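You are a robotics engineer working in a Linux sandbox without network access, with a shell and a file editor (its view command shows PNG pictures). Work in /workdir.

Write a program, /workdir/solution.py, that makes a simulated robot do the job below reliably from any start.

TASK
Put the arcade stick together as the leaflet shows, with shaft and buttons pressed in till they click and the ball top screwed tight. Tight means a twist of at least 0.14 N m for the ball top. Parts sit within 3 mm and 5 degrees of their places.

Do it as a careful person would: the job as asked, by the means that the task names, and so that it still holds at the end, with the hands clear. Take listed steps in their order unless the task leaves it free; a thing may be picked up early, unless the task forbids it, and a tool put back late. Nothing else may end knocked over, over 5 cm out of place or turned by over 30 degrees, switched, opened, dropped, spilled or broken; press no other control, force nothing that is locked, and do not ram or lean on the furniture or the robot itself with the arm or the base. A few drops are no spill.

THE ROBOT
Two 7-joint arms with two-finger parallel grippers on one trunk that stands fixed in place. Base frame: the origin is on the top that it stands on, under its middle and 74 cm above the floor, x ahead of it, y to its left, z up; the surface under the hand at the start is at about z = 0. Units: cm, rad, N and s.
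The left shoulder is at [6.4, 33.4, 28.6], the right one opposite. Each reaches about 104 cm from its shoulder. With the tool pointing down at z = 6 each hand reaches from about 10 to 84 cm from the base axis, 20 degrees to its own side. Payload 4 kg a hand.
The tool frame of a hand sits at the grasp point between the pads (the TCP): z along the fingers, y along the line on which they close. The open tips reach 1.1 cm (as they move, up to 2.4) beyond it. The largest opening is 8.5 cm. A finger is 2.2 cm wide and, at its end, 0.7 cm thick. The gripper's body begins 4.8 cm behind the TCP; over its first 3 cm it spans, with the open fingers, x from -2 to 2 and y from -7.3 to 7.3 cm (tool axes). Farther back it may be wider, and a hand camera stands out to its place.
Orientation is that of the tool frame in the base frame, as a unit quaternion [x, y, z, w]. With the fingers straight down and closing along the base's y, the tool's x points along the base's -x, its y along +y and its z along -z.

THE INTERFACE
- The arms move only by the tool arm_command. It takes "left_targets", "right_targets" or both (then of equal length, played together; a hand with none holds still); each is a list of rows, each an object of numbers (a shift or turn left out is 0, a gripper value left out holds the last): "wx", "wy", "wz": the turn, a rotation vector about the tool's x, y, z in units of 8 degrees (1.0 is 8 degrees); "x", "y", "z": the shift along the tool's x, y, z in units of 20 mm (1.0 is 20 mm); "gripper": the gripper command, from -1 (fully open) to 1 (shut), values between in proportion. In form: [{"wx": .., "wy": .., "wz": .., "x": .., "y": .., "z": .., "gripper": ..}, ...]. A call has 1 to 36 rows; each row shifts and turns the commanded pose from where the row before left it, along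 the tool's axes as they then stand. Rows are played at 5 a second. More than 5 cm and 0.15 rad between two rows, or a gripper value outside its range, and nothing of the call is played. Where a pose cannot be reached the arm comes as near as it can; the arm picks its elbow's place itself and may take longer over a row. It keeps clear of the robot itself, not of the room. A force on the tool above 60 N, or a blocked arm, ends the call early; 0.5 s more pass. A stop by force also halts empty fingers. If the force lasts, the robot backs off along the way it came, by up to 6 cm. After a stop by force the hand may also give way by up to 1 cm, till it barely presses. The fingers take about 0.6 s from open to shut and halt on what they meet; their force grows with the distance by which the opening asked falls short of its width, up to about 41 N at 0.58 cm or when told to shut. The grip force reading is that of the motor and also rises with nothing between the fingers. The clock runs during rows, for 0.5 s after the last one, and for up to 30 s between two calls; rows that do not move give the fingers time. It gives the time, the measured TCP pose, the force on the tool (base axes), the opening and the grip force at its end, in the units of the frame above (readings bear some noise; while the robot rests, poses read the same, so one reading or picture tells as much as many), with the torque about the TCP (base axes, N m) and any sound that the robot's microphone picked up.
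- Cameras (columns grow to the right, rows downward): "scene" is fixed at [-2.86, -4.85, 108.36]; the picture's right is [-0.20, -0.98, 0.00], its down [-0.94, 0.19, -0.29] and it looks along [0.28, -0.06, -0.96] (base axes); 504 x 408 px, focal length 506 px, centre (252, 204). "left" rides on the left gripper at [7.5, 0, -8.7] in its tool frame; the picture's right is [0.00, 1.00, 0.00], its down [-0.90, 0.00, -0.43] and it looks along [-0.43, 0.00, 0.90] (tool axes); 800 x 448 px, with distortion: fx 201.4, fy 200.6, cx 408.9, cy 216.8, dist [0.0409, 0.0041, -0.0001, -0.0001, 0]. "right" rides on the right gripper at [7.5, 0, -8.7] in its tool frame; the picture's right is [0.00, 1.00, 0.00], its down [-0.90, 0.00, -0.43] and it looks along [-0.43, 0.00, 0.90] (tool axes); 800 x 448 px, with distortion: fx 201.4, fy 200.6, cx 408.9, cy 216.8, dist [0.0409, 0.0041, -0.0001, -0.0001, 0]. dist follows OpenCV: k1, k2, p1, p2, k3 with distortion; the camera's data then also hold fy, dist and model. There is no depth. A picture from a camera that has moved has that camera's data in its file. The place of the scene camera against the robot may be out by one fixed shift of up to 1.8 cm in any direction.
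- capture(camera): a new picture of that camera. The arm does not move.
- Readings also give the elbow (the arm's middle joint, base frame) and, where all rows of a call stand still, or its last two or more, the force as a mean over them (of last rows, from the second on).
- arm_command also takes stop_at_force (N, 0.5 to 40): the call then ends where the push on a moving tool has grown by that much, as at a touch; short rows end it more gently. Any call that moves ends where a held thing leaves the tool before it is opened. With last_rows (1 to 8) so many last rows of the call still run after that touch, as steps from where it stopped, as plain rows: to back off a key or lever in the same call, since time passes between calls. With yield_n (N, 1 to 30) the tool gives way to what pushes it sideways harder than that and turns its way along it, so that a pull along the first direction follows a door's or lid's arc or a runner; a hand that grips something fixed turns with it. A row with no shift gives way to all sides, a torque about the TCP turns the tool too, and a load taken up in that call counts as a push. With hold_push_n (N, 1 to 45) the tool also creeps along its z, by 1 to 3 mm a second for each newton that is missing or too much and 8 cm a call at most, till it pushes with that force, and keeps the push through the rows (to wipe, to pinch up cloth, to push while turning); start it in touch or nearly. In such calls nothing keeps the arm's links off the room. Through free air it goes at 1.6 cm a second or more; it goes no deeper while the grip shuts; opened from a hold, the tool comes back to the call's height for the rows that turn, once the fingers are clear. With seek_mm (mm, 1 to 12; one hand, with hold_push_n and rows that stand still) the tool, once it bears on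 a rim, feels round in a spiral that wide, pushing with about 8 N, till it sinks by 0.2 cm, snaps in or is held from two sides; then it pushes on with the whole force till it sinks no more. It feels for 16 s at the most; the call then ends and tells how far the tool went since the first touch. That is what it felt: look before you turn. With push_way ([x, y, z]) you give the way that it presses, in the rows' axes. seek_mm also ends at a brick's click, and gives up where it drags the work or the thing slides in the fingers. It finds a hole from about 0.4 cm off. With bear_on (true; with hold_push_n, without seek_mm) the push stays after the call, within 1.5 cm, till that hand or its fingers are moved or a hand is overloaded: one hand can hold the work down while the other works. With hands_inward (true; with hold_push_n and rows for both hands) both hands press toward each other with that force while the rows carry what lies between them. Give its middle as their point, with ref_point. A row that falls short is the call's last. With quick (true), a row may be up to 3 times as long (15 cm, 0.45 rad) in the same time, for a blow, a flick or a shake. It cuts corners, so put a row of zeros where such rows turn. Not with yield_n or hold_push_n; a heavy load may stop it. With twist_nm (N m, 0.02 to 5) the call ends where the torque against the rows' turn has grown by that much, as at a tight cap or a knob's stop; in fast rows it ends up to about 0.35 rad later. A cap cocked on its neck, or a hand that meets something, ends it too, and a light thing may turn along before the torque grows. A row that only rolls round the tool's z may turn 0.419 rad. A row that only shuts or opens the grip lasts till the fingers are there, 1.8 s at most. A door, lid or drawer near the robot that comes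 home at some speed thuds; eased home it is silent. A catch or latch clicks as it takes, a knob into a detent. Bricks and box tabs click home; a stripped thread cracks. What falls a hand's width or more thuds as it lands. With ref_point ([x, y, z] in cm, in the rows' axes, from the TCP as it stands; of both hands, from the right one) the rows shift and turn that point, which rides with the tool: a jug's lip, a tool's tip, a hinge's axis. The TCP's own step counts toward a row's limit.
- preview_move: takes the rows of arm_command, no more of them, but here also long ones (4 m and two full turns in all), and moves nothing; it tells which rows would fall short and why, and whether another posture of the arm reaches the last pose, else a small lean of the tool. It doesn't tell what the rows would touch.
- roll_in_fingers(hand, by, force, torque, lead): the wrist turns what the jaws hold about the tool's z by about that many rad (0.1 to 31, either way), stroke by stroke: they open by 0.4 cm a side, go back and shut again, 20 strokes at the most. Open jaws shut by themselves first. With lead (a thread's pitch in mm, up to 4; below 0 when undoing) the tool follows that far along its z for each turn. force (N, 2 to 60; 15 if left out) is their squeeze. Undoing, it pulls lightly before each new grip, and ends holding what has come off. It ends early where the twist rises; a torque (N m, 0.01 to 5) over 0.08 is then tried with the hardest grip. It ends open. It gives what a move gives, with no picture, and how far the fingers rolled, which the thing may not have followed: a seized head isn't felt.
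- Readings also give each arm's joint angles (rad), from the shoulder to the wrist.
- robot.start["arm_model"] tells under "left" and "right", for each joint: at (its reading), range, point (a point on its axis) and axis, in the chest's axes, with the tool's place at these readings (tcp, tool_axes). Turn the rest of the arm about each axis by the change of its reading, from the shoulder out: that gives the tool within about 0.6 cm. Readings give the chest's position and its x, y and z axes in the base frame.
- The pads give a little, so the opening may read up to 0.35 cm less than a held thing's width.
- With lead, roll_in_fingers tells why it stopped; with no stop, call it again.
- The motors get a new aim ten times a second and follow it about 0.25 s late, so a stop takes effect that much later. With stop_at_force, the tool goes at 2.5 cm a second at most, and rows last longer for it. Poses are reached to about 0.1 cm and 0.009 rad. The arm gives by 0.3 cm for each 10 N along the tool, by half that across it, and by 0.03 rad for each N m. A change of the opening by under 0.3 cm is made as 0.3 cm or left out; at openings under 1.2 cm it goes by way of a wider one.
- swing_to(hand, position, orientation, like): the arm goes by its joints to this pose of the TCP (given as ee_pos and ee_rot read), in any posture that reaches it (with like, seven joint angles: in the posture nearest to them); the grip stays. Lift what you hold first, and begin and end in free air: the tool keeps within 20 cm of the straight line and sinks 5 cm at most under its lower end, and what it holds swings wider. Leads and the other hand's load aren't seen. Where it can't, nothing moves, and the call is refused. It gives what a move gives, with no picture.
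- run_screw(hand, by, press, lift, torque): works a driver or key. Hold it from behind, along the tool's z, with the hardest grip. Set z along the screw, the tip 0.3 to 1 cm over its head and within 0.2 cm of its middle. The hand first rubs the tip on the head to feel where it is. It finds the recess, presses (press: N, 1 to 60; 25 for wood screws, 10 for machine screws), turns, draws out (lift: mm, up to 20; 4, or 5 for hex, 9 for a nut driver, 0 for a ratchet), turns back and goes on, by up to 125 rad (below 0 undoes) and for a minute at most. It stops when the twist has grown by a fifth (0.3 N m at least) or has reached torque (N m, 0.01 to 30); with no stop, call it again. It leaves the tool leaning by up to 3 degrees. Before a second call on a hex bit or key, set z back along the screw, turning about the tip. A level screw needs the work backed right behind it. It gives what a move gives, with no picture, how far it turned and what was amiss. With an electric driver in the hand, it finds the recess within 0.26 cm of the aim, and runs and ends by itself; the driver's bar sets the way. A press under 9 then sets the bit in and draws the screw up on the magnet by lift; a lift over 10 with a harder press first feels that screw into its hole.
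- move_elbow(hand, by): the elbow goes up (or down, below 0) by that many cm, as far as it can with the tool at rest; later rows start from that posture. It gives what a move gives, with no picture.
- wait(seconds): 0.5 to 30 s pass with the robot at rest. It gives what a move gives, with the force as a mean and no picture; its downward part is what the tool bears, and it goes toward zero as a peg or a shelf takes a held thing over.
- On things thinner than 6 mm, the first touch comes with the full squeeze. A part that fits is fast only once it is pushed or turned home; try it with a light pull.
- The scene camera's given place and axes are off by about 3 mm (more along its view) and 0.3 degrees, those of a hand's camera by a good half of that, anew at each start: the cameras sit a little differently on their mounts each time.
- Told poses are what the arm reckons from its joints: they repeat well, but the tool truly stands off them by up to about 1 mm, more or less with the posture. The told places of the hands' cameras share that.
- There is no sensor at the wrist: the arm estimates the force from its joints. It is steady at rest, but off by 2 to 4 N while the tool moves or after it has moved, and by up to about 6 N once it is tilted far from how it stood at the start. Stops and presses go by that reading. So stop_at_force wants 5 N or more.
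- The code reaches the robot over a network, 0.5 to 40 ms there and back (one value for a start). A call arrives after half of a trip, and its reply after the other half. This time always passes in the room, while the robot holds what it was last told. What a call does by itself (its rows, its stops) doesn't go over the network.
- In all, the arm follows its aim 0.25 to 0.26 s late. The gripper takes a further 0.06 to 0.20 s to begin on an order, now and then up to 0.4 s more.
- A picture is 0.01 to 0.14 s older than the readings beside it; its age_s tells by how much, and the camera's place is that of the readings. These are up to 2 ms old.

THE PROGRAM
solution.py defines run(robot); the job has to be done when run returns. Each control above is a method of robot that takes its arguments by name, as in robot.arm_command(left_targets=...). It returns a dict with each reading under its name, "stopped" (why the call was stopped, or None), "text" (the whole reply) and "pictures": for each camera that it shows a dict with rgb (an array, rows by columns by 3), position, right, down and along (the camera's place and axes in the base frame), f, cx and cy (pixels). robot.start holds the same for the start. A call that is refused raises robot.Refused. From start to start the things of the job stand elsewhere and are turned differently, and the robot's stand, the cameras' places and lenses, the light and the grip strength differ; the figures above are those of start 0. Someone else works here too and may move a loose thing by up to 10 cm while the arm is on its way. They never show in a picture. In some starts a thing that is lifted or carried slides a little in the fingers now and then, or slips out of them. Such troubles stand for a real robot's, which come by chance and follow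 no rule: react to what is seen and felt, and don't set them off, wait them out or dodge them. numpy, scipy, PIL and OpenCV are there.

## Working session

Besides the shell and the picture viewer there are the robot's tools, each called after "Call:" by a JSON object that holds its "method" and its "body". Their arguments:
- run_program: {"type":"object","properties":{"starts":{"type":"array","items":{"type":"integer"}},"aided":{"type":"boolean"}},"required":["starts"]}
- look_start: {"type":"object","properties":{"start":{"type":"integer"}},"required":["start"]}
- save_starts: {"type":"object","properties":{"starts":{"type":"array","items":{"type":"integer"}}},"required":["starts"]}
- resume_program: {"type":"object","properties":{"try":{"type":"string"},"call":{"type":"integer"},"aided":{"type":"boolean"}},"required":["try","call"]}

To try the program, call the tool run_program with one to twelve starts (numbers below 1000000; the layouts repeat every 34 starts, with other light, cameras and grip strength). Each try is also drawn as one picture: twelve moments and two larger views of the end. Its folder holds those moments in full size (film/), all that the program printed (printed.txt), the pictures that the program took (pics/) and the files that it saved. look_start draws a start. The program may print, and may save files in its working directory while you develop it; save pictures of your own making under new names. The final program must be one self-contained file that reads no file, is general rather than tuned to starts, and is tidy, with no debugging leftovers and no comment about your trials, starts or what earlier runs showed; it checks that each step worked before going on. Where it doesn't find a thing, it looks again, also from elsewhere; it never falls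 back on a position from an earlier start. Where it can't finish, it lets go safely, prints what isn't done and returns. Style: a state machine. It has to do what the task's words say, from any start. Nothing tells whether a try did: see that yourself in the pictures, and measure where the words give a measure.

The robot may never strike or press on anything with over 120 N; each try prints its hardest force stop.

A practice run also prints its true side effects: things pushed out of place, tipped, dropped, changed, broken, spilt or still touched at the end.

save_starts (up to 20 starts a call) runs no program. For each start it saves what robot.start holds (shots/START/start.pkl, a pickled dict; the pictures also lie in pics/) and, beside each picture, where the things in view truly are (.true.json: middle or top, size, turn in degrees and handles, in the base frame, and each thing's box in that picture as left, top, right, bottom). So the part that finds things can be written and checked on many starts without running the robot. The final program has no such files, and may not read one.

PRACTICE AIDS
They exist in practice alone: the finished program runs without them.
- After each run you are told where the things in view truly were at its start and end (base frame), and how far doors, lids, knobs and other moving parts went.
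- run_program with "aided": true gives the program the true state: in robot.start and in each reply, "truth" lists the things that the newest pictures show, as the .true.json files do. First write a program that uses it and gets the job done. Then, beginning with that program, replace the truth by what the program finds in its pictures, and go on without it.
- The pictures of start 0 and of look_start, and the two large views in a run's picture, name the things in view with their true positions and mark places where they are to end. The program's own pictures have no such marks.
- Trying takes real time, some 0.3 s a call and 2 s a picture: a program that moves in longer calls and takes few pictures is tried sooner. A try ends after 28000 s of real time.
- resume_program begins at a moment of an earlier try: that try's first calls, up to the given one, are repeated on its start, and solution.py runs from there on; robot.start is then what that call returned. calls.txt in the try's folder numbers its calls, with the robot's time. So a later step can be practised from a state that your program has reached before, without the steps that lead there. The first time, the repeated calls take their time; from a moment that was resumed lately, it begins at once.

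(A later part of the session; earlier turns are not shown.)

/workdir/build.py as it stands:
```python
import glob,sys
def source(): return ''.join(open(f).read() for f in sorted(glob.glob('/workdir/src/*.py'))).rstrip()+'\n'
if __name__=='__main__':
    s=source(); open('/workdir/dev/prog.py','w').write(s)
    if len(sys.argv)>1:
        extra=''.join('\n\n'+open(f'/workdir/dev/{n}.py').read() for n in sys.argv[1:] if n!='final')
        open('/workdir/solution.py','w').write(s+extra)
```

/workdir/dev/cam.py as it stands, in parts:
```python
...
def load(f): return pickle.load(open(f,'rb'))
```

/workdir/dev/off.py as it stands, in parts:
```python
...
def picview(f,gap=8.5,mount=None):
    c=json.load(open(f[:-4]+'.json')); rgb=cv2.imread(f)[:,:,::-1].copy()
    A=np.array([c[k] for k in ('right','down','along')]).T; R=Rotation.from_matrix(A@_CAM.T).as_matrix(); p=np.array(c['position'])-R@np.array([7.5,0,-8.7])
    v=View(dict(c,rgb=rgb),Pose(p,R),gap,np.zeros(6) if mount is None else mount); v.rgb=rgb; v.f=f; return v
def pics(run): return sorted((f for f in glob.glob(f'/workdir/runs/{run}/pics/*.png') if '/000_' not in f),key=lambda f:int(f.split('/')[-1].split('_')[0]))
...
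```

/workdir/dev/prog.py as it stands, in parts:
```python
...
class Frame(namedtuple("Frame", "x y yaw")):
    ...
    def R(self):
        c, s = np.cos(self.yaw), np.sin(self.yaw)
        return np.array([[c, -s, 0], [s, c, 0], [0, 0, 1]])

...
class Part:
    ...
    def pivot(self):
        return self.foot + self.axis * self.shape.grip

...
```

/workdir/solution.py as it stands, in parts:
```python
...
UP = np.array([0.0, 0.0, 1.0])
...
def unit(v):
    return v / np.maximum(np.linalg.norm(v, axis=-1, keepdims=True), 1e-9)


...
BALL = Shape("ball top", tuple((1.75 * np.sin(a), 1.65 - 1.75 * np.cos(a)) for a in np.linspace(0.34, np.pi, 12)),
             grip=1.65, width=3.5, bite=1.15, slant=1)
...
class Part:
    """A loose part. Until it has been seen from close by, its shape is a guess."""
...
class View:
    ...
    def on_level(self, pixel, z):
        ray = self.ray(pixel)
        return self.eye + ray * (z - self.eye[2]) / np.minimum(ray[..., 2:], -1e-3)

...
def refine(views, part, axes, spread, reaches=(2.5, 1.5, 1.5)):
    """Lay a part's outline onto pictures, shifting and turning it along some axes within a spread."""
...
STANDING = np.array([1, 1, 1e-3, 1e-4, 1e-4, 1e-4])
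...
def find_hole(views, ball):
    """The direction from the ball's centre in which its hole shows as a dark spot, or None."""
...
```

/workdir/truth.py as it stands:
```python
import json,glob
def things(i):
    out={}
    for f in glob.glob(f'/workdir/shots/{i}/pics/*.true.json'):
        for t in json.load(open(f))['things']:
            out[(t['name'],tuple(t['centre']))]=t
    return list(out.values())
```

View /workdir/m.png

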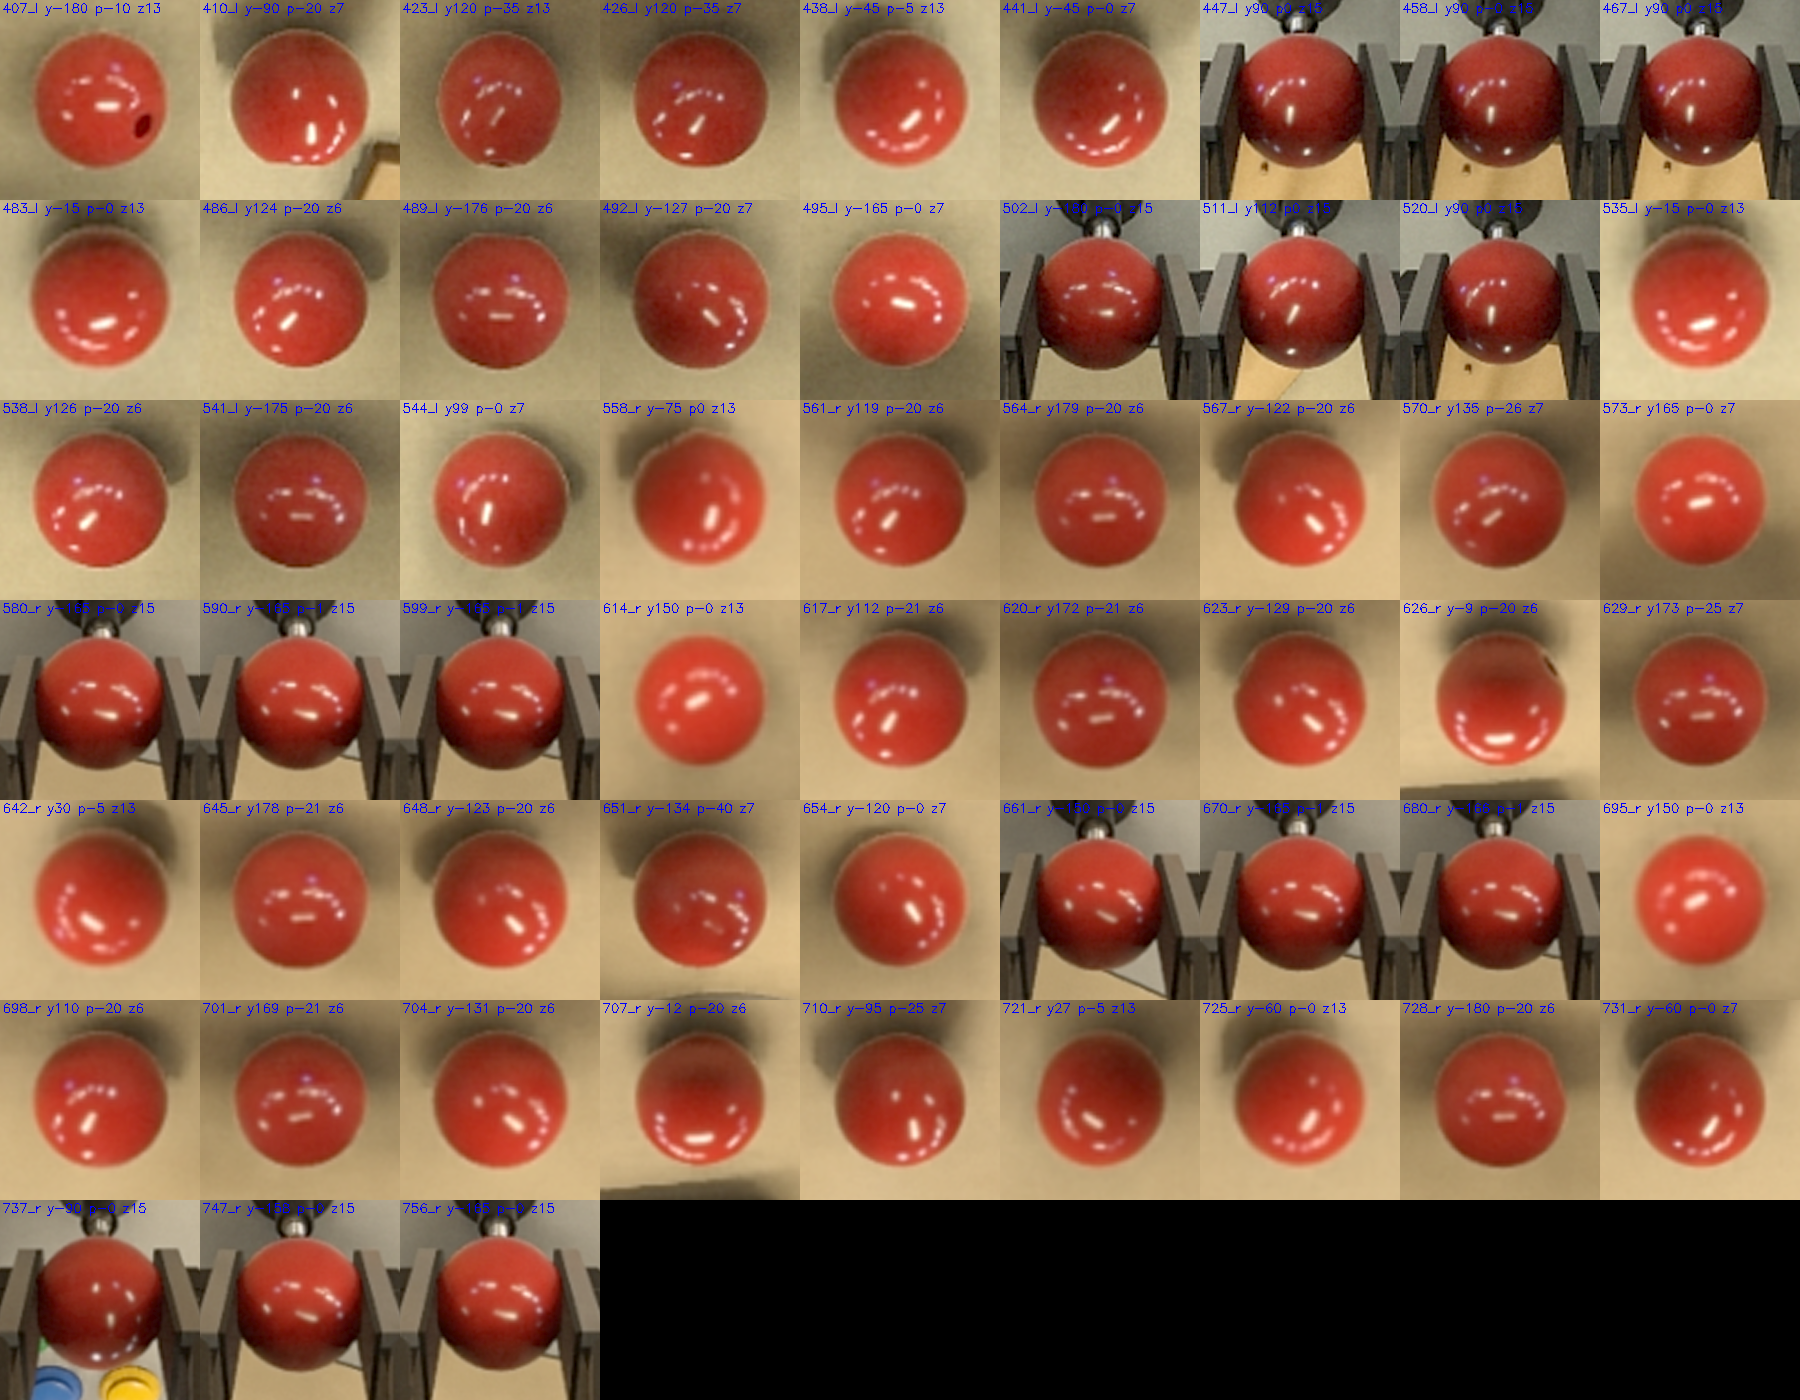

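```bash
cd /workdir/dev && cat > b149.py <<'E'
from off import *
def ball_in(v,z=1.73):
    im=v.rgb.astype(float); red=((im[...,0]>1.8*im[...,1])&(im[...,0]>1.8*im[...,2])&(im[...,0]>40)).astype(np.uint8)
    red=cv2.morphologyEx(red,cv2.MORPH_CLOSE,np.ones((7,7)))
    n,lab,st,ce=cv2.connectedComponentsWithStats(red)
    k=max(range(1,n),key=lambda k: st[k,4]/(1+np.hypot(*(ce[k]-(409,230)))/60))
    c=v.on_level(ce[k],z); b=Part(BALL,'red',c-1.65*UP,UP)
    return refine([v],b,np.eye(3),STANDING,(4,2.5,1.5))
def ang(a): return 'none' if a is None else f'tilt {np.degrees(np.arccos(-a[2])):.0f} az {np.degrees(np.arctan2(a[1],a[0])):.0f}'
if __name__=='__main__':
  fs=[f for f in pics('033_start149') if int(f.split('/')[-1].split('_')[0])>=407]
  for f in fs:
    v=picview(f)
    if v.tool.p[2]>14.5: print(f.split('/')[-1],'held'); continue
    b=ball_in(v); e=unit(v.eye-b.pivot)
    print(f.split('/')[-1],b.pivot,f'{b.score:.2f} eye el {np.degrees(np.arcsin(e[2])):.0f} az {np.degrees(np.arctan2(e[1],e[0])):.0f} d {np.linalg.norm(v.eye-b.pivot):.0f} |',ang(find_hole([v],b)))
E
python b149.py; grep -n "^PITCHES\|^STANDING\|^HELD\|^LOOK_HEIGHT\|^HOME_HEIGHT\|^SHOULDERS\|^STEEP" ../solution.py; python - <<'E'
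import pickle,glob
for f in sorted(glob.glob('/workdir/runs/*_start*/meta.pkl')):
    s=int(f.split('start')[1].split('/')[0])
    if s%34==13:
        ms=pickle.load(open(f,'rb'))[0]
        print(f,[ (m['state'],[{k:t[k] for k in t if k in('tilt','tilted','turn','yaw','axis','up')} for t in (m['truth'] or ()) if t['name']=='ball top']) for m in ms if m['fitted']==13][:12])
        last=[t for m in ms for t in (m['truth'] or ()) if t['name']=='ball top'][:1]
print(last)
E
```

```text
407_left.png [28.04 38.78  1.73] 0.61 eye el 64 az -1 d 20 | tilt 139 az -88
410_left.png [27.67 39.06  1.73] 0.64 eye el 48 az 90 d 15 | none
423_left.png [46.64 37.28  1.73] 0.67 eye el 53 az -60 d 17 | none
426_left.png [46.73 37.13  1.73] 0.50 eye el 36 az -61 d 14 | none
438_left.png [ 10.08 -19.49   1.73] 0.74 eye el 68 az 137 d 21 | none
441_left.png [ 10.08 -19.44   1.73] 0.76 eye el 62 az 134 d 16 | none
447_left.png held
458_left.png held
467_left.png held
483_left.png [  9.66 -10.07   1.73] 0.76 eye el 70 az 164 d 21 | none
486_left.png [ 10.35 -10.4    1.73] 0.66 eye el 40 az -56 d 16 | none
489_left.png [10.52 -9.84  1.73] 0.58 eye el 39 az 4 d 16 | none
492_left.png [10.17 -9.59  1.73] 0.57 eye el 47 az 52 d 15 | none
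495_left.png [10.22 -9.85  1.73] 0.62 eye el 62 az 15 d 16 | none
502_left.png held
511_left.png held
520_left.png held
535_left.png [  9.52 -10.27   1.73] 0.77 eye el 70 az 162 d 21 | none
538_left.png [ 10.19 -10.62   1.73] 0.59 eye el 40 az -55 d 16 | none
541_left.png [ 10.33 -10.07   1.73] 0.58 eye el 40 az 5 d 16 | none
544_left.png [  9.97 -10.57   1.73] 0.64 eye el 63 az -82 d 16 | none
558_right.png [ 9.41 13.68  1.73] 0.76 eye el 70 az 105 d 21 | none
561_right.png [ 9.35 13.57  1.73] 0.79 eye el 38 az -61 d 16 | none
564_right.png [ 9.5  13.58  1.73] 0.82 eye el 39 az -2 d 16 | none
567_right.png [ 9.48 13.65  1.73] 0.72 eye el 39 az 58 d 16 | none
570_right.png [ 9.38 13.56  1.73] 0.74 eye el 42 az -45 d 15 | none
573_right.png [ 9.39 13.58  1.73] 0.68 eye el 62 az -15 d 16 | none
580_right.png held
590_right.png held
599_right.png held
614_right.png [14.73  9.69  1.73] 0.79 eye el 69 az -29 d 21 | none
617_right.png [14.66  9.67  1.73] 0.80 eye el 38 az -68 d 16 | none
620_right.png [14.75  9.65  1.73] 0.73 eye el 39 az -8 d 16 | none
623_right.png [14.75  9.73  1.73] 0.75 eye el 39 az 52 d 16 | none
626_right.png [14.67  9.78  1.73] 0.74 eye el 38 az 171 d 16 | none
629_right.png [14.71  9.7   1.73] 0.72 eye el 42 az -7 d 15 | none
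642_right.png [ 9.7  12.02  1.73] 0.75 eye el 67 az -151 d 21 | none
645_right.png [10.   12.    1.73] 0.77 eye el 39 az -2 d 16 | none
648_right.png [ 9.93 12.23  1.73] 0.76 eye el 39 az 58 d 16 | none
651_right.png [ 9.97 12.22  1.73] 0.65 eye el 31 az 47 d 14 | none
654_right.png [ 9.89 12.17  1.73] 0.68 eye el 62 az 59 d 16 | none
661_right.png held
670_right.png held
680_right.png held
695_right.png [14.95  9.86  1.73] 0.72 eye el 69 az -32 d 21 | none
698_right.png [14.92  9.71  1.73] 0.77 eye el 39 az -71 d 16 | none
701_right.png [15.08  9.8   1.73] 0.66 eye el 39 az -10 d 16 | none
704_right.png [15.11 10.1   1.73] 0.75 eye el 39 az 50 d 16 | none
707_right.png [14.77 10.04  1.73] 0.75 eye el 38 az 169 d 16 | none
710_right.png [15.02 10.12  1.73] 0.76 eye el 42 az 86 d 15 | none
721_right.png [ 5.45 12.83  1.73] 0.73 eye el 75 az -127 d 20 | none
725_right.png [ 5.46 12.86  1.73] 0.75 eye el 69 az 120 d 21 | none
728_right.png [ 5.55 12.79  1.73] 0.73 eye el 38 az -0 d 16 | none
731_right.png [ 5.47 12.93  1.73] 0.79 eye el 62 az 121 d 16 | none
737_right.png held
747_right.png held
756_right.png held
770:STANDING = np.array([1, 1, 1e-3, 1e-4, 1e-4, 1e-4])
773:HELD = np.array([0.3, 0.15, 0.08, 0.005, 0.02, 1e-4])
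1163:SHOULDERS = {"left": np.array([*ARM_BASES[0], 28.6]), "right": np.array([*ARM_BASES[1], 28.6])}
1165:PITCHES = np.radians(np.arange(-50, 61, 5))
1166:LOOK_HEIGHT = 10.0      # of the first look at a part, over the pose that grips it
1168:STEEP = 0.42            # seen from nearer to straight above than this, a large button looks like the ball
1376:HOME_HEIGHT = 34.0
/workdir/runs/018_start13/meta.pkl []
/workdir/runs/019_start13/meta.pkl [('INSPECT', [{'yaw': -148.0, 'tilt': 138}]), ('AIM', [{'yaw': -148.0, 'tilt': 138}]), ('INSPECT', [{'yaw': 177.0, 'tilt': 106}]), ('INSPECT', [{'yaw': 177.0, 'tilt': 106}]), ('INSPECT', [{'yaw': 177.0, 'tilt': 106}]), ('INSPECT', [{'yaw': 177.0, 'tilt': 106}]), ('INSPECT', [{'yaw': 177.0, 'tilt': 106}]), ('INSPECT', [{'yaw': 177.0, 'tilt': 106}]), ('INSPECT', [{'yaw': 177.0, 'tilt': 106}]), ('INSPECT', [{'yaw': 177.0, 'tilt': 106}]), ('INSPECT', [{'yaw': 177.0, 'tilt': 106}]), ('INSPECT', [{'yaw': 177.0, 'tilt': 106}])]
/workdir/runs/021_start13/meta.pkl [('INSPECT', [{'yaw': -148.0, 'tilt': 138}]), ('AIM', [{'yaw': -148.0, 'tilt': 138}]), ('INSPECT', [{'yaw': 32.0, 'tilt': 78}]), ('AIM', [{'yaw': 32.0, 'tilt': 78}]), ('INSPECT', [{'yaw': 93.0, 'tilt': 0}]), ('AIM', [{'yaw': 93.0, 'tilt': 0}]), ('INSPECT', [{'yaw': 104.0, 'tilt': 46}]), ('AIM', [{'yaw': 104.0, 'tilt': 46}]), ('ALIGN', [{'yaw': 134.0, 'tilt': 46}]), ('ALIGN', [{'yaw': 134.0, 'tilt': 47}]), ('ALIGN', [{'yaw': 134.0, 'tilt': 46}]), ('INSPECT', [{'yaw': 149.0, 'tilt': 46}])]
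/workdir/runs/022_start13/meta.pkl [('INSPECT', [{'yaw': -148.0, 'tilt': 138}]), ('AIM', [{'yaw': -148.0, 'tilt': 138}]), ('INSPECT', [{'yaw': -162.0, 'tilt': 43}]), ('AIM', [{'yaw': -162.0, 'tilt': 43}]), ('INSPECT', [{'yaw': 178.0, 'tilt': 0}]), ('AIM', [{'yaw': 178.0, 'tilt': 0}]), ('ALIGN', [{'yaw': -62.0, 'tilt': 0}]), ('ALIGN', [{'yaw': -62.0, 'tilt': 0}]), ('ALIGN', [{'yaw': -62.0, 'tilt': 1}]), ('ALIGN', [{'yaw': -62.0, 'tilt': 2}]), ('INSPECT', [{'yaw': -172.0, 'tilt': 0}]), ('AIM', [{'yaw': -172.0, 'tilt': 0}])]
/workdir/runs/025_start47/meta.pkl [('INSPECT', [{'yaw': -148.0, 'tilt': 138}]), ('AIM', [{'yaw': -148.0, 'tilt': 138}]), ('SEEK', [{'yaw': -84.0, 'tilt': 106}]), ('SEEK', [{'yaw': -84.0, 'tilt': 106}]), ('SEEK', [{'yaw': -84.0, 'tilt': 106}]), ('SURVEY', [{'yaw': -84.0, 'tilt': 106}]), ('SURVEY', [{'yaw': -84.0, 'tilt': 106}]), ('SURVEY', [{'yaw': -84.0, 'tilt': 106}]), ('SURVEY', [{'yaw': -84.0, 'tilt': 106}]), ('SURVEY', [{'yaw': -84.0, 'tilt': 106}]), ('SURVEY', [{'yaw': -84.0, 'tilt': 106}]), ('SURVEY', [{'yaw': -84.0, 'tilt': 106}])]
[{'name': 'ball top', 'centre': [27.9, 38.7, 1.6], 'size': [3.5, 3.5, 3.4], 'yaw': -148.0, 'tilt': 138, 'foot_top_z': [-1.3, 4.5]}]
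```

```bash
cd /workdir && ls src; sed -n '/^def slant/,/^class Link/p' solution.py | head -330
```

```text
10_head.py
20_job.py
30_view.py
40_fixed.py
50_parts.py
60_scene.py
70_plan.py
80_arm.py
90_machine.py
def slant(axis):
    """The pitch of the tool at which a held part with this axis stands upright."""
    return np.arctan2(axis[..., 0], -axis[..., 2])


def askew(axis):
    """How far from upright a held part with this axis stays when the hand tilts as far as it can."""
    return angle_between(tool_axes(0, np.clip(slant(axis), PITCHES[0], PITCHES[-1])) @ axis, UP)


def guises(part):
    """The forms in which a part may be taken, in groups; the last resort is to haul it elsewhere as a mere lump."""
    if part.shape is SLEEVE and part.axis[2] < 0.5:     # both its ends are alike
        yield [part, part.reversed()]
    elif part.shape is COLLAR and part.axis[2] < 0.5:
        yield [part, replace(part, shape=BY_RIM)]
    else:
        yield [part]
    if abs(part.axis[2]) < 0.99 and part.shape is not BALL:
        half = sag(part.shape, part.axis) + part.middle[2] - part.foot[2]
        lump = Shape("lump", ((0.4, 0), (0.4, 2 * half)), grip=half, width=3.6, bite=0.8, slant=-99, play=3.0)
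        yield [replace(part, shape=lump, foot=part.middle - half * UP, axis=UP)]


def sight_costs(part, poses, heights):
    """How badly a part shows to the camera of a hand that hovers over each of these poses."""
    sights = carried(CAMERA[None], raised(poses, 5)) - part.middle
    hidden = heights.room(part.middle + span(0.15, 0.6, 0.05)[:, None] * sights, 0) < 0
    unclear = (part.colour == "red" and part.shape is LARGE) * (angle_between(unit(sights[:, 0]), UP) < STEEP)
    return 3 * hidden + 1.5 * unclear


def grips(hand, part, heights):
    """All the ways in which a hand can take a part, closing level and across its axis."""
    shape, lean = part.shape, angle_between(part.axis, UP)
    heading, level = np.arctan2(part.axis[1], part.axis[0]), min(lean, np.pi - lean) < 0.05
    turns = [grid(YAWS, PITCHES)] * bool(level or shape is BALL)
    turns += [grid([heading], np.r_[PITCHES, lean]), grid([heading + np.pi], np.r_[PITCHES, -lean])] * (not level)
    yaws, pitches = np.concatenate(turns).T
    R, tip, found = tool_axes(yaws, pitches), tip_reach(shape.width), []
    for aside, bite, extra in ((0, shape.bite, 0), (0, 0.8, 1.0), (0, 0.55, 1.6), (0, 0.3, 2.2),
                               (0.75, 0.3, 2.7), (0.88, 0.17, 4.5)):
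        if bite > shape.bite:
            continue
        touch = np.c_[-aside * np.sign(pitches), 0 * pitches, tip - bite + 0 * pitches]
        poses = Pose(part.pivot - np.einsum("nij,nj->ni", R, touch), R)
        tips = (carried(hand_points(shape.width)[0], poses) - part.foot) @ part.axis
        unfit = (tips.min(1) < shape.floor) | (np.abs(pitches) < 0.15 * aside) | (np.abs(pitches) > 1.1)
        extra = extra + sight_costs(part, poses, heights) + 3 * np.abs(pitches) + (np.abs(pitches) > 0.05)
        for slack, tight in ((2.2, 0), (1.2, 1.2), (0.7, 3)):
            costs = pose_costs(hand, poses, (shape.width, shape.width + slack), heights)
            costs += np.where(unfit, np.inf, extra + tight)
            found += [Grip(costs[k], hand, Pose(poses.p[k], R[k]), shape.width + slack, part)
                      for k in np.flatnonzero(np.isfinite(costs))]
    return found


def release_gap(shape):
    return shape.width + 0.9


def placing(hand, load, feet, pitch, heights, now=None, most_twist=2.7, again=None):
    """The best pose of this pitch that brings the foot of a held part to one of some places.

    Given a further turn and a pitch as "again", it prefers places where the part can be taken anew like that.
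    """
    yaws = np.tile(YAWS if now is None else np.r_[YAWS, yaw_pitch(now.R)[0]], len(feet))
    R, gaps = tool_axes(yaws, pitch), (load.shape.width, release_gap(load.shape))
    poses = Pose(np.repeat(feet, len(yaws) // len(feet), 0) - R @ load.foot, R)
    costs = pose_costs(hand, poses, gaps, heights, most_twist)
    if now is not None:
        costs += effort(hand, now, poses)
    if again is not None and np.isfinite(costs).any():
        next_R = tool_axes(yaws + again[0], again[1])
        next_poses = Pose(poses.p + (R - next_R) @ load.pivot + UP, next_R)
        costs += np.minimum(pose_costs(hand, next_poses, gaps, heights), 5)
    best = np.argmin(costs)
    return Placing(costs[best], Pose(poses.p[best], R[best]))


def polar(hand, pose):
    """A pose as the wrist's distance and bearing from the shoulder, the height, the twist and the pitch."""
    wrist = pose.p - WRIST_TO_TCP * pose.R[..., 2] - SHOULDERS[hand]
    yaw, pitch = yaw_pitch(pose.R)
    bearing = np.arctan2(wrist[..., 1], wrist[..., 0])
    return np.stack([np.hypot(wrist[..., 0], wrist[..., 1]), bearing, pose.p[..., 2],
                     wrap(yaw - bearing - np.pi), pitch], -1)


def effort(hand, start, goals):
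    """A cost for the way from one pose to others, with a little extra for any turn at all."""
    change = np.abs(polar(hand, goals) - polar(hand, start))
    return change @ (0.01, 0.4, 0, 0.3, 0.3) + 0.3 * (change[..., 3:].sum(-1) > 0.12)


def line(start, goal):
    """A straight leg of a path, as a function from shares of the way to poses."""
    twist = Rotation.from_matrix(start.R.T @ goal.R).as_rotvec()
    return lambda t: Pose(start.p + t[:, None] * (goal.p - start.p), start.R @ turn(t[:, None] * twist))


def sweep(hand, start, goal, level=0.0, bulge=0.0):
    """A leg that takes the wrist round the shoulder, no lower than a level, and spares the last joint's stop."""
    a, b = polar(hand, start), polar(hand, goal)

    def leg(t):
        radius, bearing, z, twist, pitch = (a + t[:, None] * (b - a)).T
        R, z = tool_axes(twist + bearing + np.pi, pitch), np.maximum(z, level)
        rise = z + WRIST_TO_TCP * np.cos(pitch) - SHOULDERS[hand][2]
        radius = np.maximum(radius + bulge * np.sin(np.pi * t), np.sqrt(np.maximum(25 ** 2 - rise ** 2, 0)))
        wrist = SHOULDERS[hand] + np.c_[radius * np.cos(bearing), radius * np.sin(bearing), rise]
        return Pose(wrist + WRIST_TO_TCP * R[..., 2], R)
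    return leg


def route(hand, start, goal, body, heights):
    """Legs that go up, across and down, keeping a body of points clear; None where there is no way."""
    t, ways = span(0, 1, 1 / 80), []
    for margin, bulge in grid((1.6, 0.8, 0), (0, 5, -5, 10, -10, 16)):
        if ways and bulge == 0:
            break
        poses = sweep(hand, start, goal, 0, bulge)(t)
        points = carried(body, poses)
        room = np.minimum(heights.room(points, margin), points[..., 2].min(1) - heights.loose)
        level = np.max(poses.p[:, 2] + 1.6 - room)
        across = sweep(hand, start, goal, level, bulge)
        poses = across(t)
        if level < 42:
            ways.append((max(strain(hand, poses).max(), 1.05), across, poses))
            if ways[-1][0] == 1.05:
                break
    if not ways:
        return None
    _, across, poses = min(ways, key=lambda way: way[0])
    return [line(start, Pose(poses.p[0], poses.R[0])), across, line(Pose(poses.p[-1], poses.R[-1]), goal)]


def paced(leg, step):
    """The poses of a leg, one to a row and at most a step apart; it begins and ends gently."""
    t = span(0, 1, 1 / 80)
    poses = leg(t)
    turns = Rotation.from_matrix(np.swapaxes(poses.R[:-1], 1, 2) @ poses.R[1:]).magnitude()
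    rows = np.r_[0, np.cumsum(np.maximum(np.linalg.norm(np.diff(poses.p, axis=0), axis=1) / step, turns / 0.13))]
    if rows[-1] < 0.1:
        return [Pose(poses.p[-1], poses.R[-1])] * bool(rows[-1] > 1e-3)
    paces = np.r_[0.45, np.ones(int(np.ceil(max(rows[-1] - 0.9, 0)))), 0.45]
    return [Pose(*pose) for pose in zip(*leg(np.interp(np.cumsum(paces) / paces.sum() * rows[-1], rows, t)))]


# ------------------------------------------------------------ driving an arm

ROW_KEYS = ("x", "y", "z", "wx", "wy", "wz")
GIVE = 0.06     # how far an arm gives for each newton
HOME_JOINTS = [-0.2, 0.3, 0.0, 1.45, 0.0, 1.45, 1.8]
HOME_HEIGHT = 34.0


class Dropped(Exception):
    """The held part has left the fingers."""


class Blocked(Exception):
    """A move has met something, or falls short."""


class Stuck(Exception):
    """The job can't be taken any further."""


def rows_through(poses):
    """The rows that lead from the first of some poses through the others."""
    changes = [np.r_[(b.p - a.p) @ a.R / 2, Rotation.from_matrix(a.R.T @ b.R).as_rotvec() / np.radians(8)]
               for a, b in zip(poses, poses[1:])]
    return [dict(zip(ROW_KEYS, change.tolist())) for change in changes or [np.zeros(6)]]


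class Link:
```

```bash
cd /workdir/dev && python - <<'E'
from b149 import *
for n in ('423_left','438_left','483_left','535_left','558_right','614_right','642_right','695_right','721_right'):
    v=picview(f'/workdir/runs/033_start149/pics/{n}.png'); b=ball_in(v)
    d=(1.7+10-v.tool.p[2])/v.tool.R[2,2]
    exp=v.tool.p+d*v.tool.R[:,2]
    s=(b.pivot-exp)[:2]
    print(n,'expected',exp[:2],'seen',b.pivot[:2],f'shift {np.linalg.norm(s):.2f} az {np.degrees(np.arctan2(s[1],s[0])):.0f} = roll {np.degrees(np.linalg.norm(s)/1.75):.0f} deg')
E
cat wrap.py | head -120; grep -n "ball_axis" ../src/*.py mock.py wrap.py
```

```text
423_left expected [45.75 38.6 ] seen [46.64 37.28] shift 1.59 az -56 = roll 52 deg
438_left expected [ 10.19 -20.07] seen [ 10.08 -19.49] shift 0.59 az 100 = roll 19 deg
483_left expected [ 10.13 -10.02] seen [  9.66 -10.07] shift 0.47 az -175 = roll 15 deg
535_left expected [ 10.   -10.05] seen [  9.52 -10.27] shift 0.53 az -156 = roll 17 deg
558_right expected [ 9.37 13.64] seen [ 9.41 13.68] shift 0.06 az 44 = roll 2 deg
614_right expected [14.8   9.88] seen [14.73  9.69] shift 0.20 az -112 = roll 7 deg
642_right expected [ 9.89 12.26] seen [ 9.7  12.02] shift 0.31 az -128 = roll 10 deg
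695_right expected [14.73  9.74] seen [14.95  9.86] shift 0.25 az 29 = roll 8 deg
721_right expected [ 9.66 12.46] seen [ 5.45 12.83] shift 4.23 az 175 = roll 138 deg
# ---- development wrapper
import pickle, time, traceback, base64, io
np.set_printoptions(precision=2, suppress=True, linewidth=200)
RESUME = None
SEED = 0
STOP_AFTER = 99
SKIP_TO = 0
DROP = 0
LATE = 0.5
class Proxy:
    def __init__(s, robot):
        s.r = robot; s.start = robot.start; s.Refused = robot.Refused; s.n = 0; s.log = open('log.txt', 'w', buffering=1)
        s.dropped = []; s.rng = np.random.default_rng(int(abs(sum(robot.start['left_ee_pos'])) * 1000) + SEED); s.truth = robot.start.get('truth'); s.metas = []; s.A = None; s.state = ''; s.clock = robot.start.get('clock', 0)
    def say(s, *a): print(*a, file=s.log)
    def __getattr__(s, name):
        def f(**k):
            if name == 'arm_command' and DROP and s.state in ('CARRY', 'SET_DOWN') and s.A.arm.load is not None and len(k) == 1 and len(s.dropped) < 8:
                rows = list(k.values())[0]; step = len(s.A.scene.fitted)
                if 8 < len(rows) < 32 and s.dropped.count(step) < 1 and s.rng.random() < DROP:
                    at = len(rows) - int(s.rng.integers(1, 6)) if s.rng.random() < LATE else int(s.rng.integers(2, len(rows) - 1))
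                    del rows[at + 2:]; rows += [{'x': 0.0} for _ in range(5)]; rows[at]['gripper'] = float(1 - (s.A.arm.gap + 0.9) / 4.25); rows[at + 3]['gripper'] = 1.0
                    s.dropped.append(step); s.say('  INJECT row %d of %d' % (at, len(rows) - 5))
            try: r = getattr(s.r, name)(**k)
            except s.Refused as e: s.say('  REFUSED', name, e); raise
            s.n += 1
            if name == 'preview_move':
                if 'every row' not in r['text']: s.say('  %d preview n%d' % (s.n, len(list(k.values())[0])), r['text'][:200])
                return r
            if r.get('truth') is not None and name == 'capture': s.truth = r['truth']
            if name == 'capture':
                arm = s.A.arms[k['camera']]; p = r['pictures'][k['camera']]
                s.metas.append(dict(n=s.n, state=s.state, hand=arm.hand, tool=tuple(arm.pose), gap=arm.gap, mount=arm.mount.copy(), truth=r.get('truth'),
                    cam={a: b for a, b in p.items() if a != 'rgb'}, load=pk(arm.load), part=pk(s.A.part), fitted=len(s.A.scene.fitted), case=s.A.scene.case and tuple(s.A.scene.case), ground=arm.ground,
                    board=s.A.scene.board and tuple(s.A.scene.board)))
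                s.say('  %d capture %s' % (s.n, arm.hand)); return r
            s.clock = r.get('clock', s.clock)
            hs = [h for h in ('left', 'right') if h + '_targets' in k or k.get('hand') == h] or [s.A.arm.hand]
            ex = [x for x in r['text'].split('\n') if x and not x.startswith(('stops so far', 'left_', 'right_', 'chest', 'clock', 'left joints', 'right joints', 'truth'))]
            o = {a: b for a, b in k.items() if not a.endswith('targets') and a not in ('hand', 'position', 'orientation', 'like', 'push_way')}
            for h in hs:
                R = Rotation.from_quat(r[h + '_ee_rot']).as_matrix(); y, p = np.degrees(yaw_pitch(R))
                s.say('  %d %.1f %s %s n%d p%s y%.1f/%.1f/%.1f F%s g%.2f q%s' % (s.n, s.clock, name[:4], h[0], len(k.get(h + '_targets', ())), np.array(r[h + '_ee_pos']), y, p, np.degrees(R[2, 1]),
                      np.round(r[h + '_contact_force']).astype(int), r[h + '_finger_gap'], np.round(r[h + '_joint angles'], 1)), o or '', ' | '.join(ex)[:330])
            return r
        return f
def pk(p): return None if p is None else (p.shape.name, p.colour, p.foot.copy(), p.axis.copy(), float(p.score), p.sure)
SH = {s.name: s for s in (LARGE, SMALL, SHAFT, SLEEVE, COLLAR, BALL)}
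def unpk(t): return None if t is None else Part(SH.get(t[0], LARGE), *t[1:])
def snapshot(A, state):
    sc = A.scene
    return dict(state=state.name, case=sc.case and tuple(sc.case), leaflet=sc.leaflet and tuple(sc.leaflet), board=sc.board and tuple(sc.board), table=sc.table, parts=[pk(p) for p in sc.parts], fitted=len(sc.fitted),
        arms={h: (a.mount, a.calibrated, a.ground, pk(a.load), tuple(a.aim)) for h, a in A.arms.items()}, hand=A.arm.hand, part=pk(A.part), part_i=sc.parts.index(A.part) if A.part in sc.parts else None,
        grip=A.grip and (A.grip.cost, A.grip.hand, tuple(A.grip.pose), A.grip.opening, pk(A.grip.part)), aim_at=A.aim_at and tuple(A.aim_at))
def restore(A, d):
    sc = A.scene
    sc.case, sc.leaflet, sc.board = (d[k] and Frame(*d[k]) for k in ('case', 'leaflet', 'board')); sc.table = d['table']; sc.parts = [unpk(p) for p in d['parts']]; sc.fitted = list(STEPS[:d['fitted']])
    for h, (m, c, g, l, aim) in d['arms'].items(): a = A.arms[h]; a.mount, a.calibrated, a.ground, a.load, a.aim = m, c, g, unpk(l), Pose(*aim)
    A.arm = A.arms[d['hand']]; A.part = sc.parts[d['part_i']] if d['part_i'] is not None else unpk(d['part'])
    A.grip = d['grip'] and Grip(d['grip'][0], d['grip'][1], Pose(*d['grip'][2]), d['grip'][3], unpk(d['grip'][4])); A.aim_at = d['aim_at'] and Pose(*d['aim_at'])
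    return State[d['state']]
def near_truth(px, part):
    T = [t for t in px.truth or () if part.shape.name.split()[-1] in t['name'] or np.linalg.norm(np.subtract(t['centre'], part.middle)) < 1.5]
    if not T: return ''
    t = min(T, key=lambda t: np.linalg.norm(np.subtract(t['centre'], part.middle)))
    return '~ %s err%s tilt %s' % (t['name'], part.middle - t['centre'], t['tilt'])
def show(p): return '%s %s mid%s ax%s s%.2f' % (p.colour, p.shape.name, p.middle, p.axis, p.score)
def run(robot):
    px = Proxy(robot); A = px.A = Assembly(px); state = State.START; snaps = {}; t0 = time.time(); trail = []
    if RESUME: d = pickle.loads(base64.b64decode(RESUME)); state = restore(A, d); px.n = d['n']
    if SKIP_TO: Scene.shapes = lambda s, c: list(dict.fromkeys(t.shape for t in STEPS if t.colour == c))
    G = globals(); pe = panel_edges; G['panel_edges'] = lambda fitted: pe(fitted[SKIP_TO:])
    def spy(name, fmt):
        f = G[name]
        def g(*a, **k):
            t = time.process_time(); r = f(*a, **k); m = fmt(r, a, k)
            if m: px.say('    %s: %s (%.2fs)' % (name, m, time.process_time() - t))
            return r
        G[name] = g
    def case_err(c):
        T = [t for t in px.truth or () if 'case' in t['name']]
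        return '%s %.2f' % (np.array(c[:2]), np.degrees(c[2])) + (' true %s %s' % (T[0]['centre'][:2], T[0]['yaw']) if T else '')
    spy('identify', lambda r, a, k: k.get('thorough', True) and show(r) + near_truth(px, r))
    spy('strays_in_view', lambda r, a, k: str([(s.middle.round(1).tolist(), round(float(s.area), 1)) for s in r]) if r else '')
    spy('find_shaft', lambda r, a, k: show(r) + near_truth(px, r))
    spy('find_load', lambda r, a, k: 'foot %s->%s slant %.1f->%.1f s%.2f %s' % (a[1].foot, r.foot, np.degrees(slant(a[1].axis)), np.degrees(slant(r.axis)), r.score, near_truth(px, r.in_base(a[0].tool))))
    spy('refine', lambda r, a, k: a[3] is SEATED and 'seated s%.2f dz %.2f %s' % (r.score, r.foot[2] - a[1].foot[2], near_truth(px, r)))
    spy('fit_case', lambda r, a, k: '%s met %.2f %s' % (case_err(r[0]), r[2], '' if r[1] is None else np.r_[r[1][:3], np.degrees(r[1][3:])]))
    try:
        while state is not State.DONE and len(A.scene.fitted) < STOP_AFTER:
            px.state = state.name; snaps[px.n] = dict(snapshot(A, state), n=px.n); k = len(A.scene.fitted)
            px.say('%s step %d call %d t=%.0f' % (state.name, k, px.n, px.clock))
            if state.name in ('RECOVER', 'SET_DOWN', 'GIVE_UP', 'SURVEY', 'SEEK', 'LOST') or A.visits[state] >= 1 + A.visits[State.SET_DOWN]: trail.append('%d%s' % (k, state.name[:3].lower()))
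            old = state; state = A.enter(state)
            if old is State.SURVEY and len(A.scene.fitted) < SKIP_TO: A.scene.fitted = list(STEPS[:SKIP_TO])
            if old is State.SURVEY: px.say('    parts:', '; '.join('%s %s %s %.1f' % (p.colour, p.shape.name, p.middle[:2].round(), p.score) for p in A.scene.parts))
            if old.name in ('CHOOSE', 'INSPECT', 'AIM') and A.grip and state.name in ('INSPECT', 'AIM', 'GRASP'): px.say('    grip %s cost %.1f p%s yp%s open %.1f' % (A.grip.hand, A.grip.cost, A.grip.pose.p, np.degrees(yaw_pitch(A.grip.pose.R)).round(), A.grip.opening))
            if old is State.ALIGN: px.say('    aim', A.aim_at.p)
    except Exception: tb = traceback.format_exc(); px.say(tb); print(tb[-200:])
    print('fitted', len(A.scene.fitted), 'sim %.0f real %.0f' % (px.clock, time.time() - t0), ' '.join(trail)[:300])
    pickle.dump((px.metas, snaps), open('meta.pkl', 'wb'))
../src/60_scene.py:13:        self.ball_axis = UP     # where its hole can't be seen, the ball stands on it; None once it has rolled
../src/90_machine.py:212:            part = part.turned_to(self.ball_axis(part))
../src/90_machine.py:225:            self.scene.ball_axis = -hole
../src/90_machine.py:227:    def ball_axis(self, ball):
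../src/90_machine.py:230:        if self.scene.ball_axis is not None:
../src/90_machine.py:231:            return self.scene.ball_axis
../src/90_machine.py:337:        return State.SEEK_HOLE if self.step.shape is BALL and self.scene.ball_axis is None else State.AIM
../src/90_machine.py:349:            if self.scene.ball_axis is not None:
../src/90_machine.py:352:            self.scene.ball_axis = UP
../src/90_machine.py:401:        if part.shape is BALL and self.scene.ball_axis is not None:
../src/90_machine.py:402:            self.scene.ball_axis = UP if part.axis[2] > 0.94 else part.axis    # it rolls onto its flat
../src/90_machine.py:411:        if found is None or step.shape is BALL and self.scene.ball_axis is not UP:
../src/90_machine.py:497:            self.scene.ball_axis = None
../src/90_machine.py:565:            scene.ball_axis = None
```

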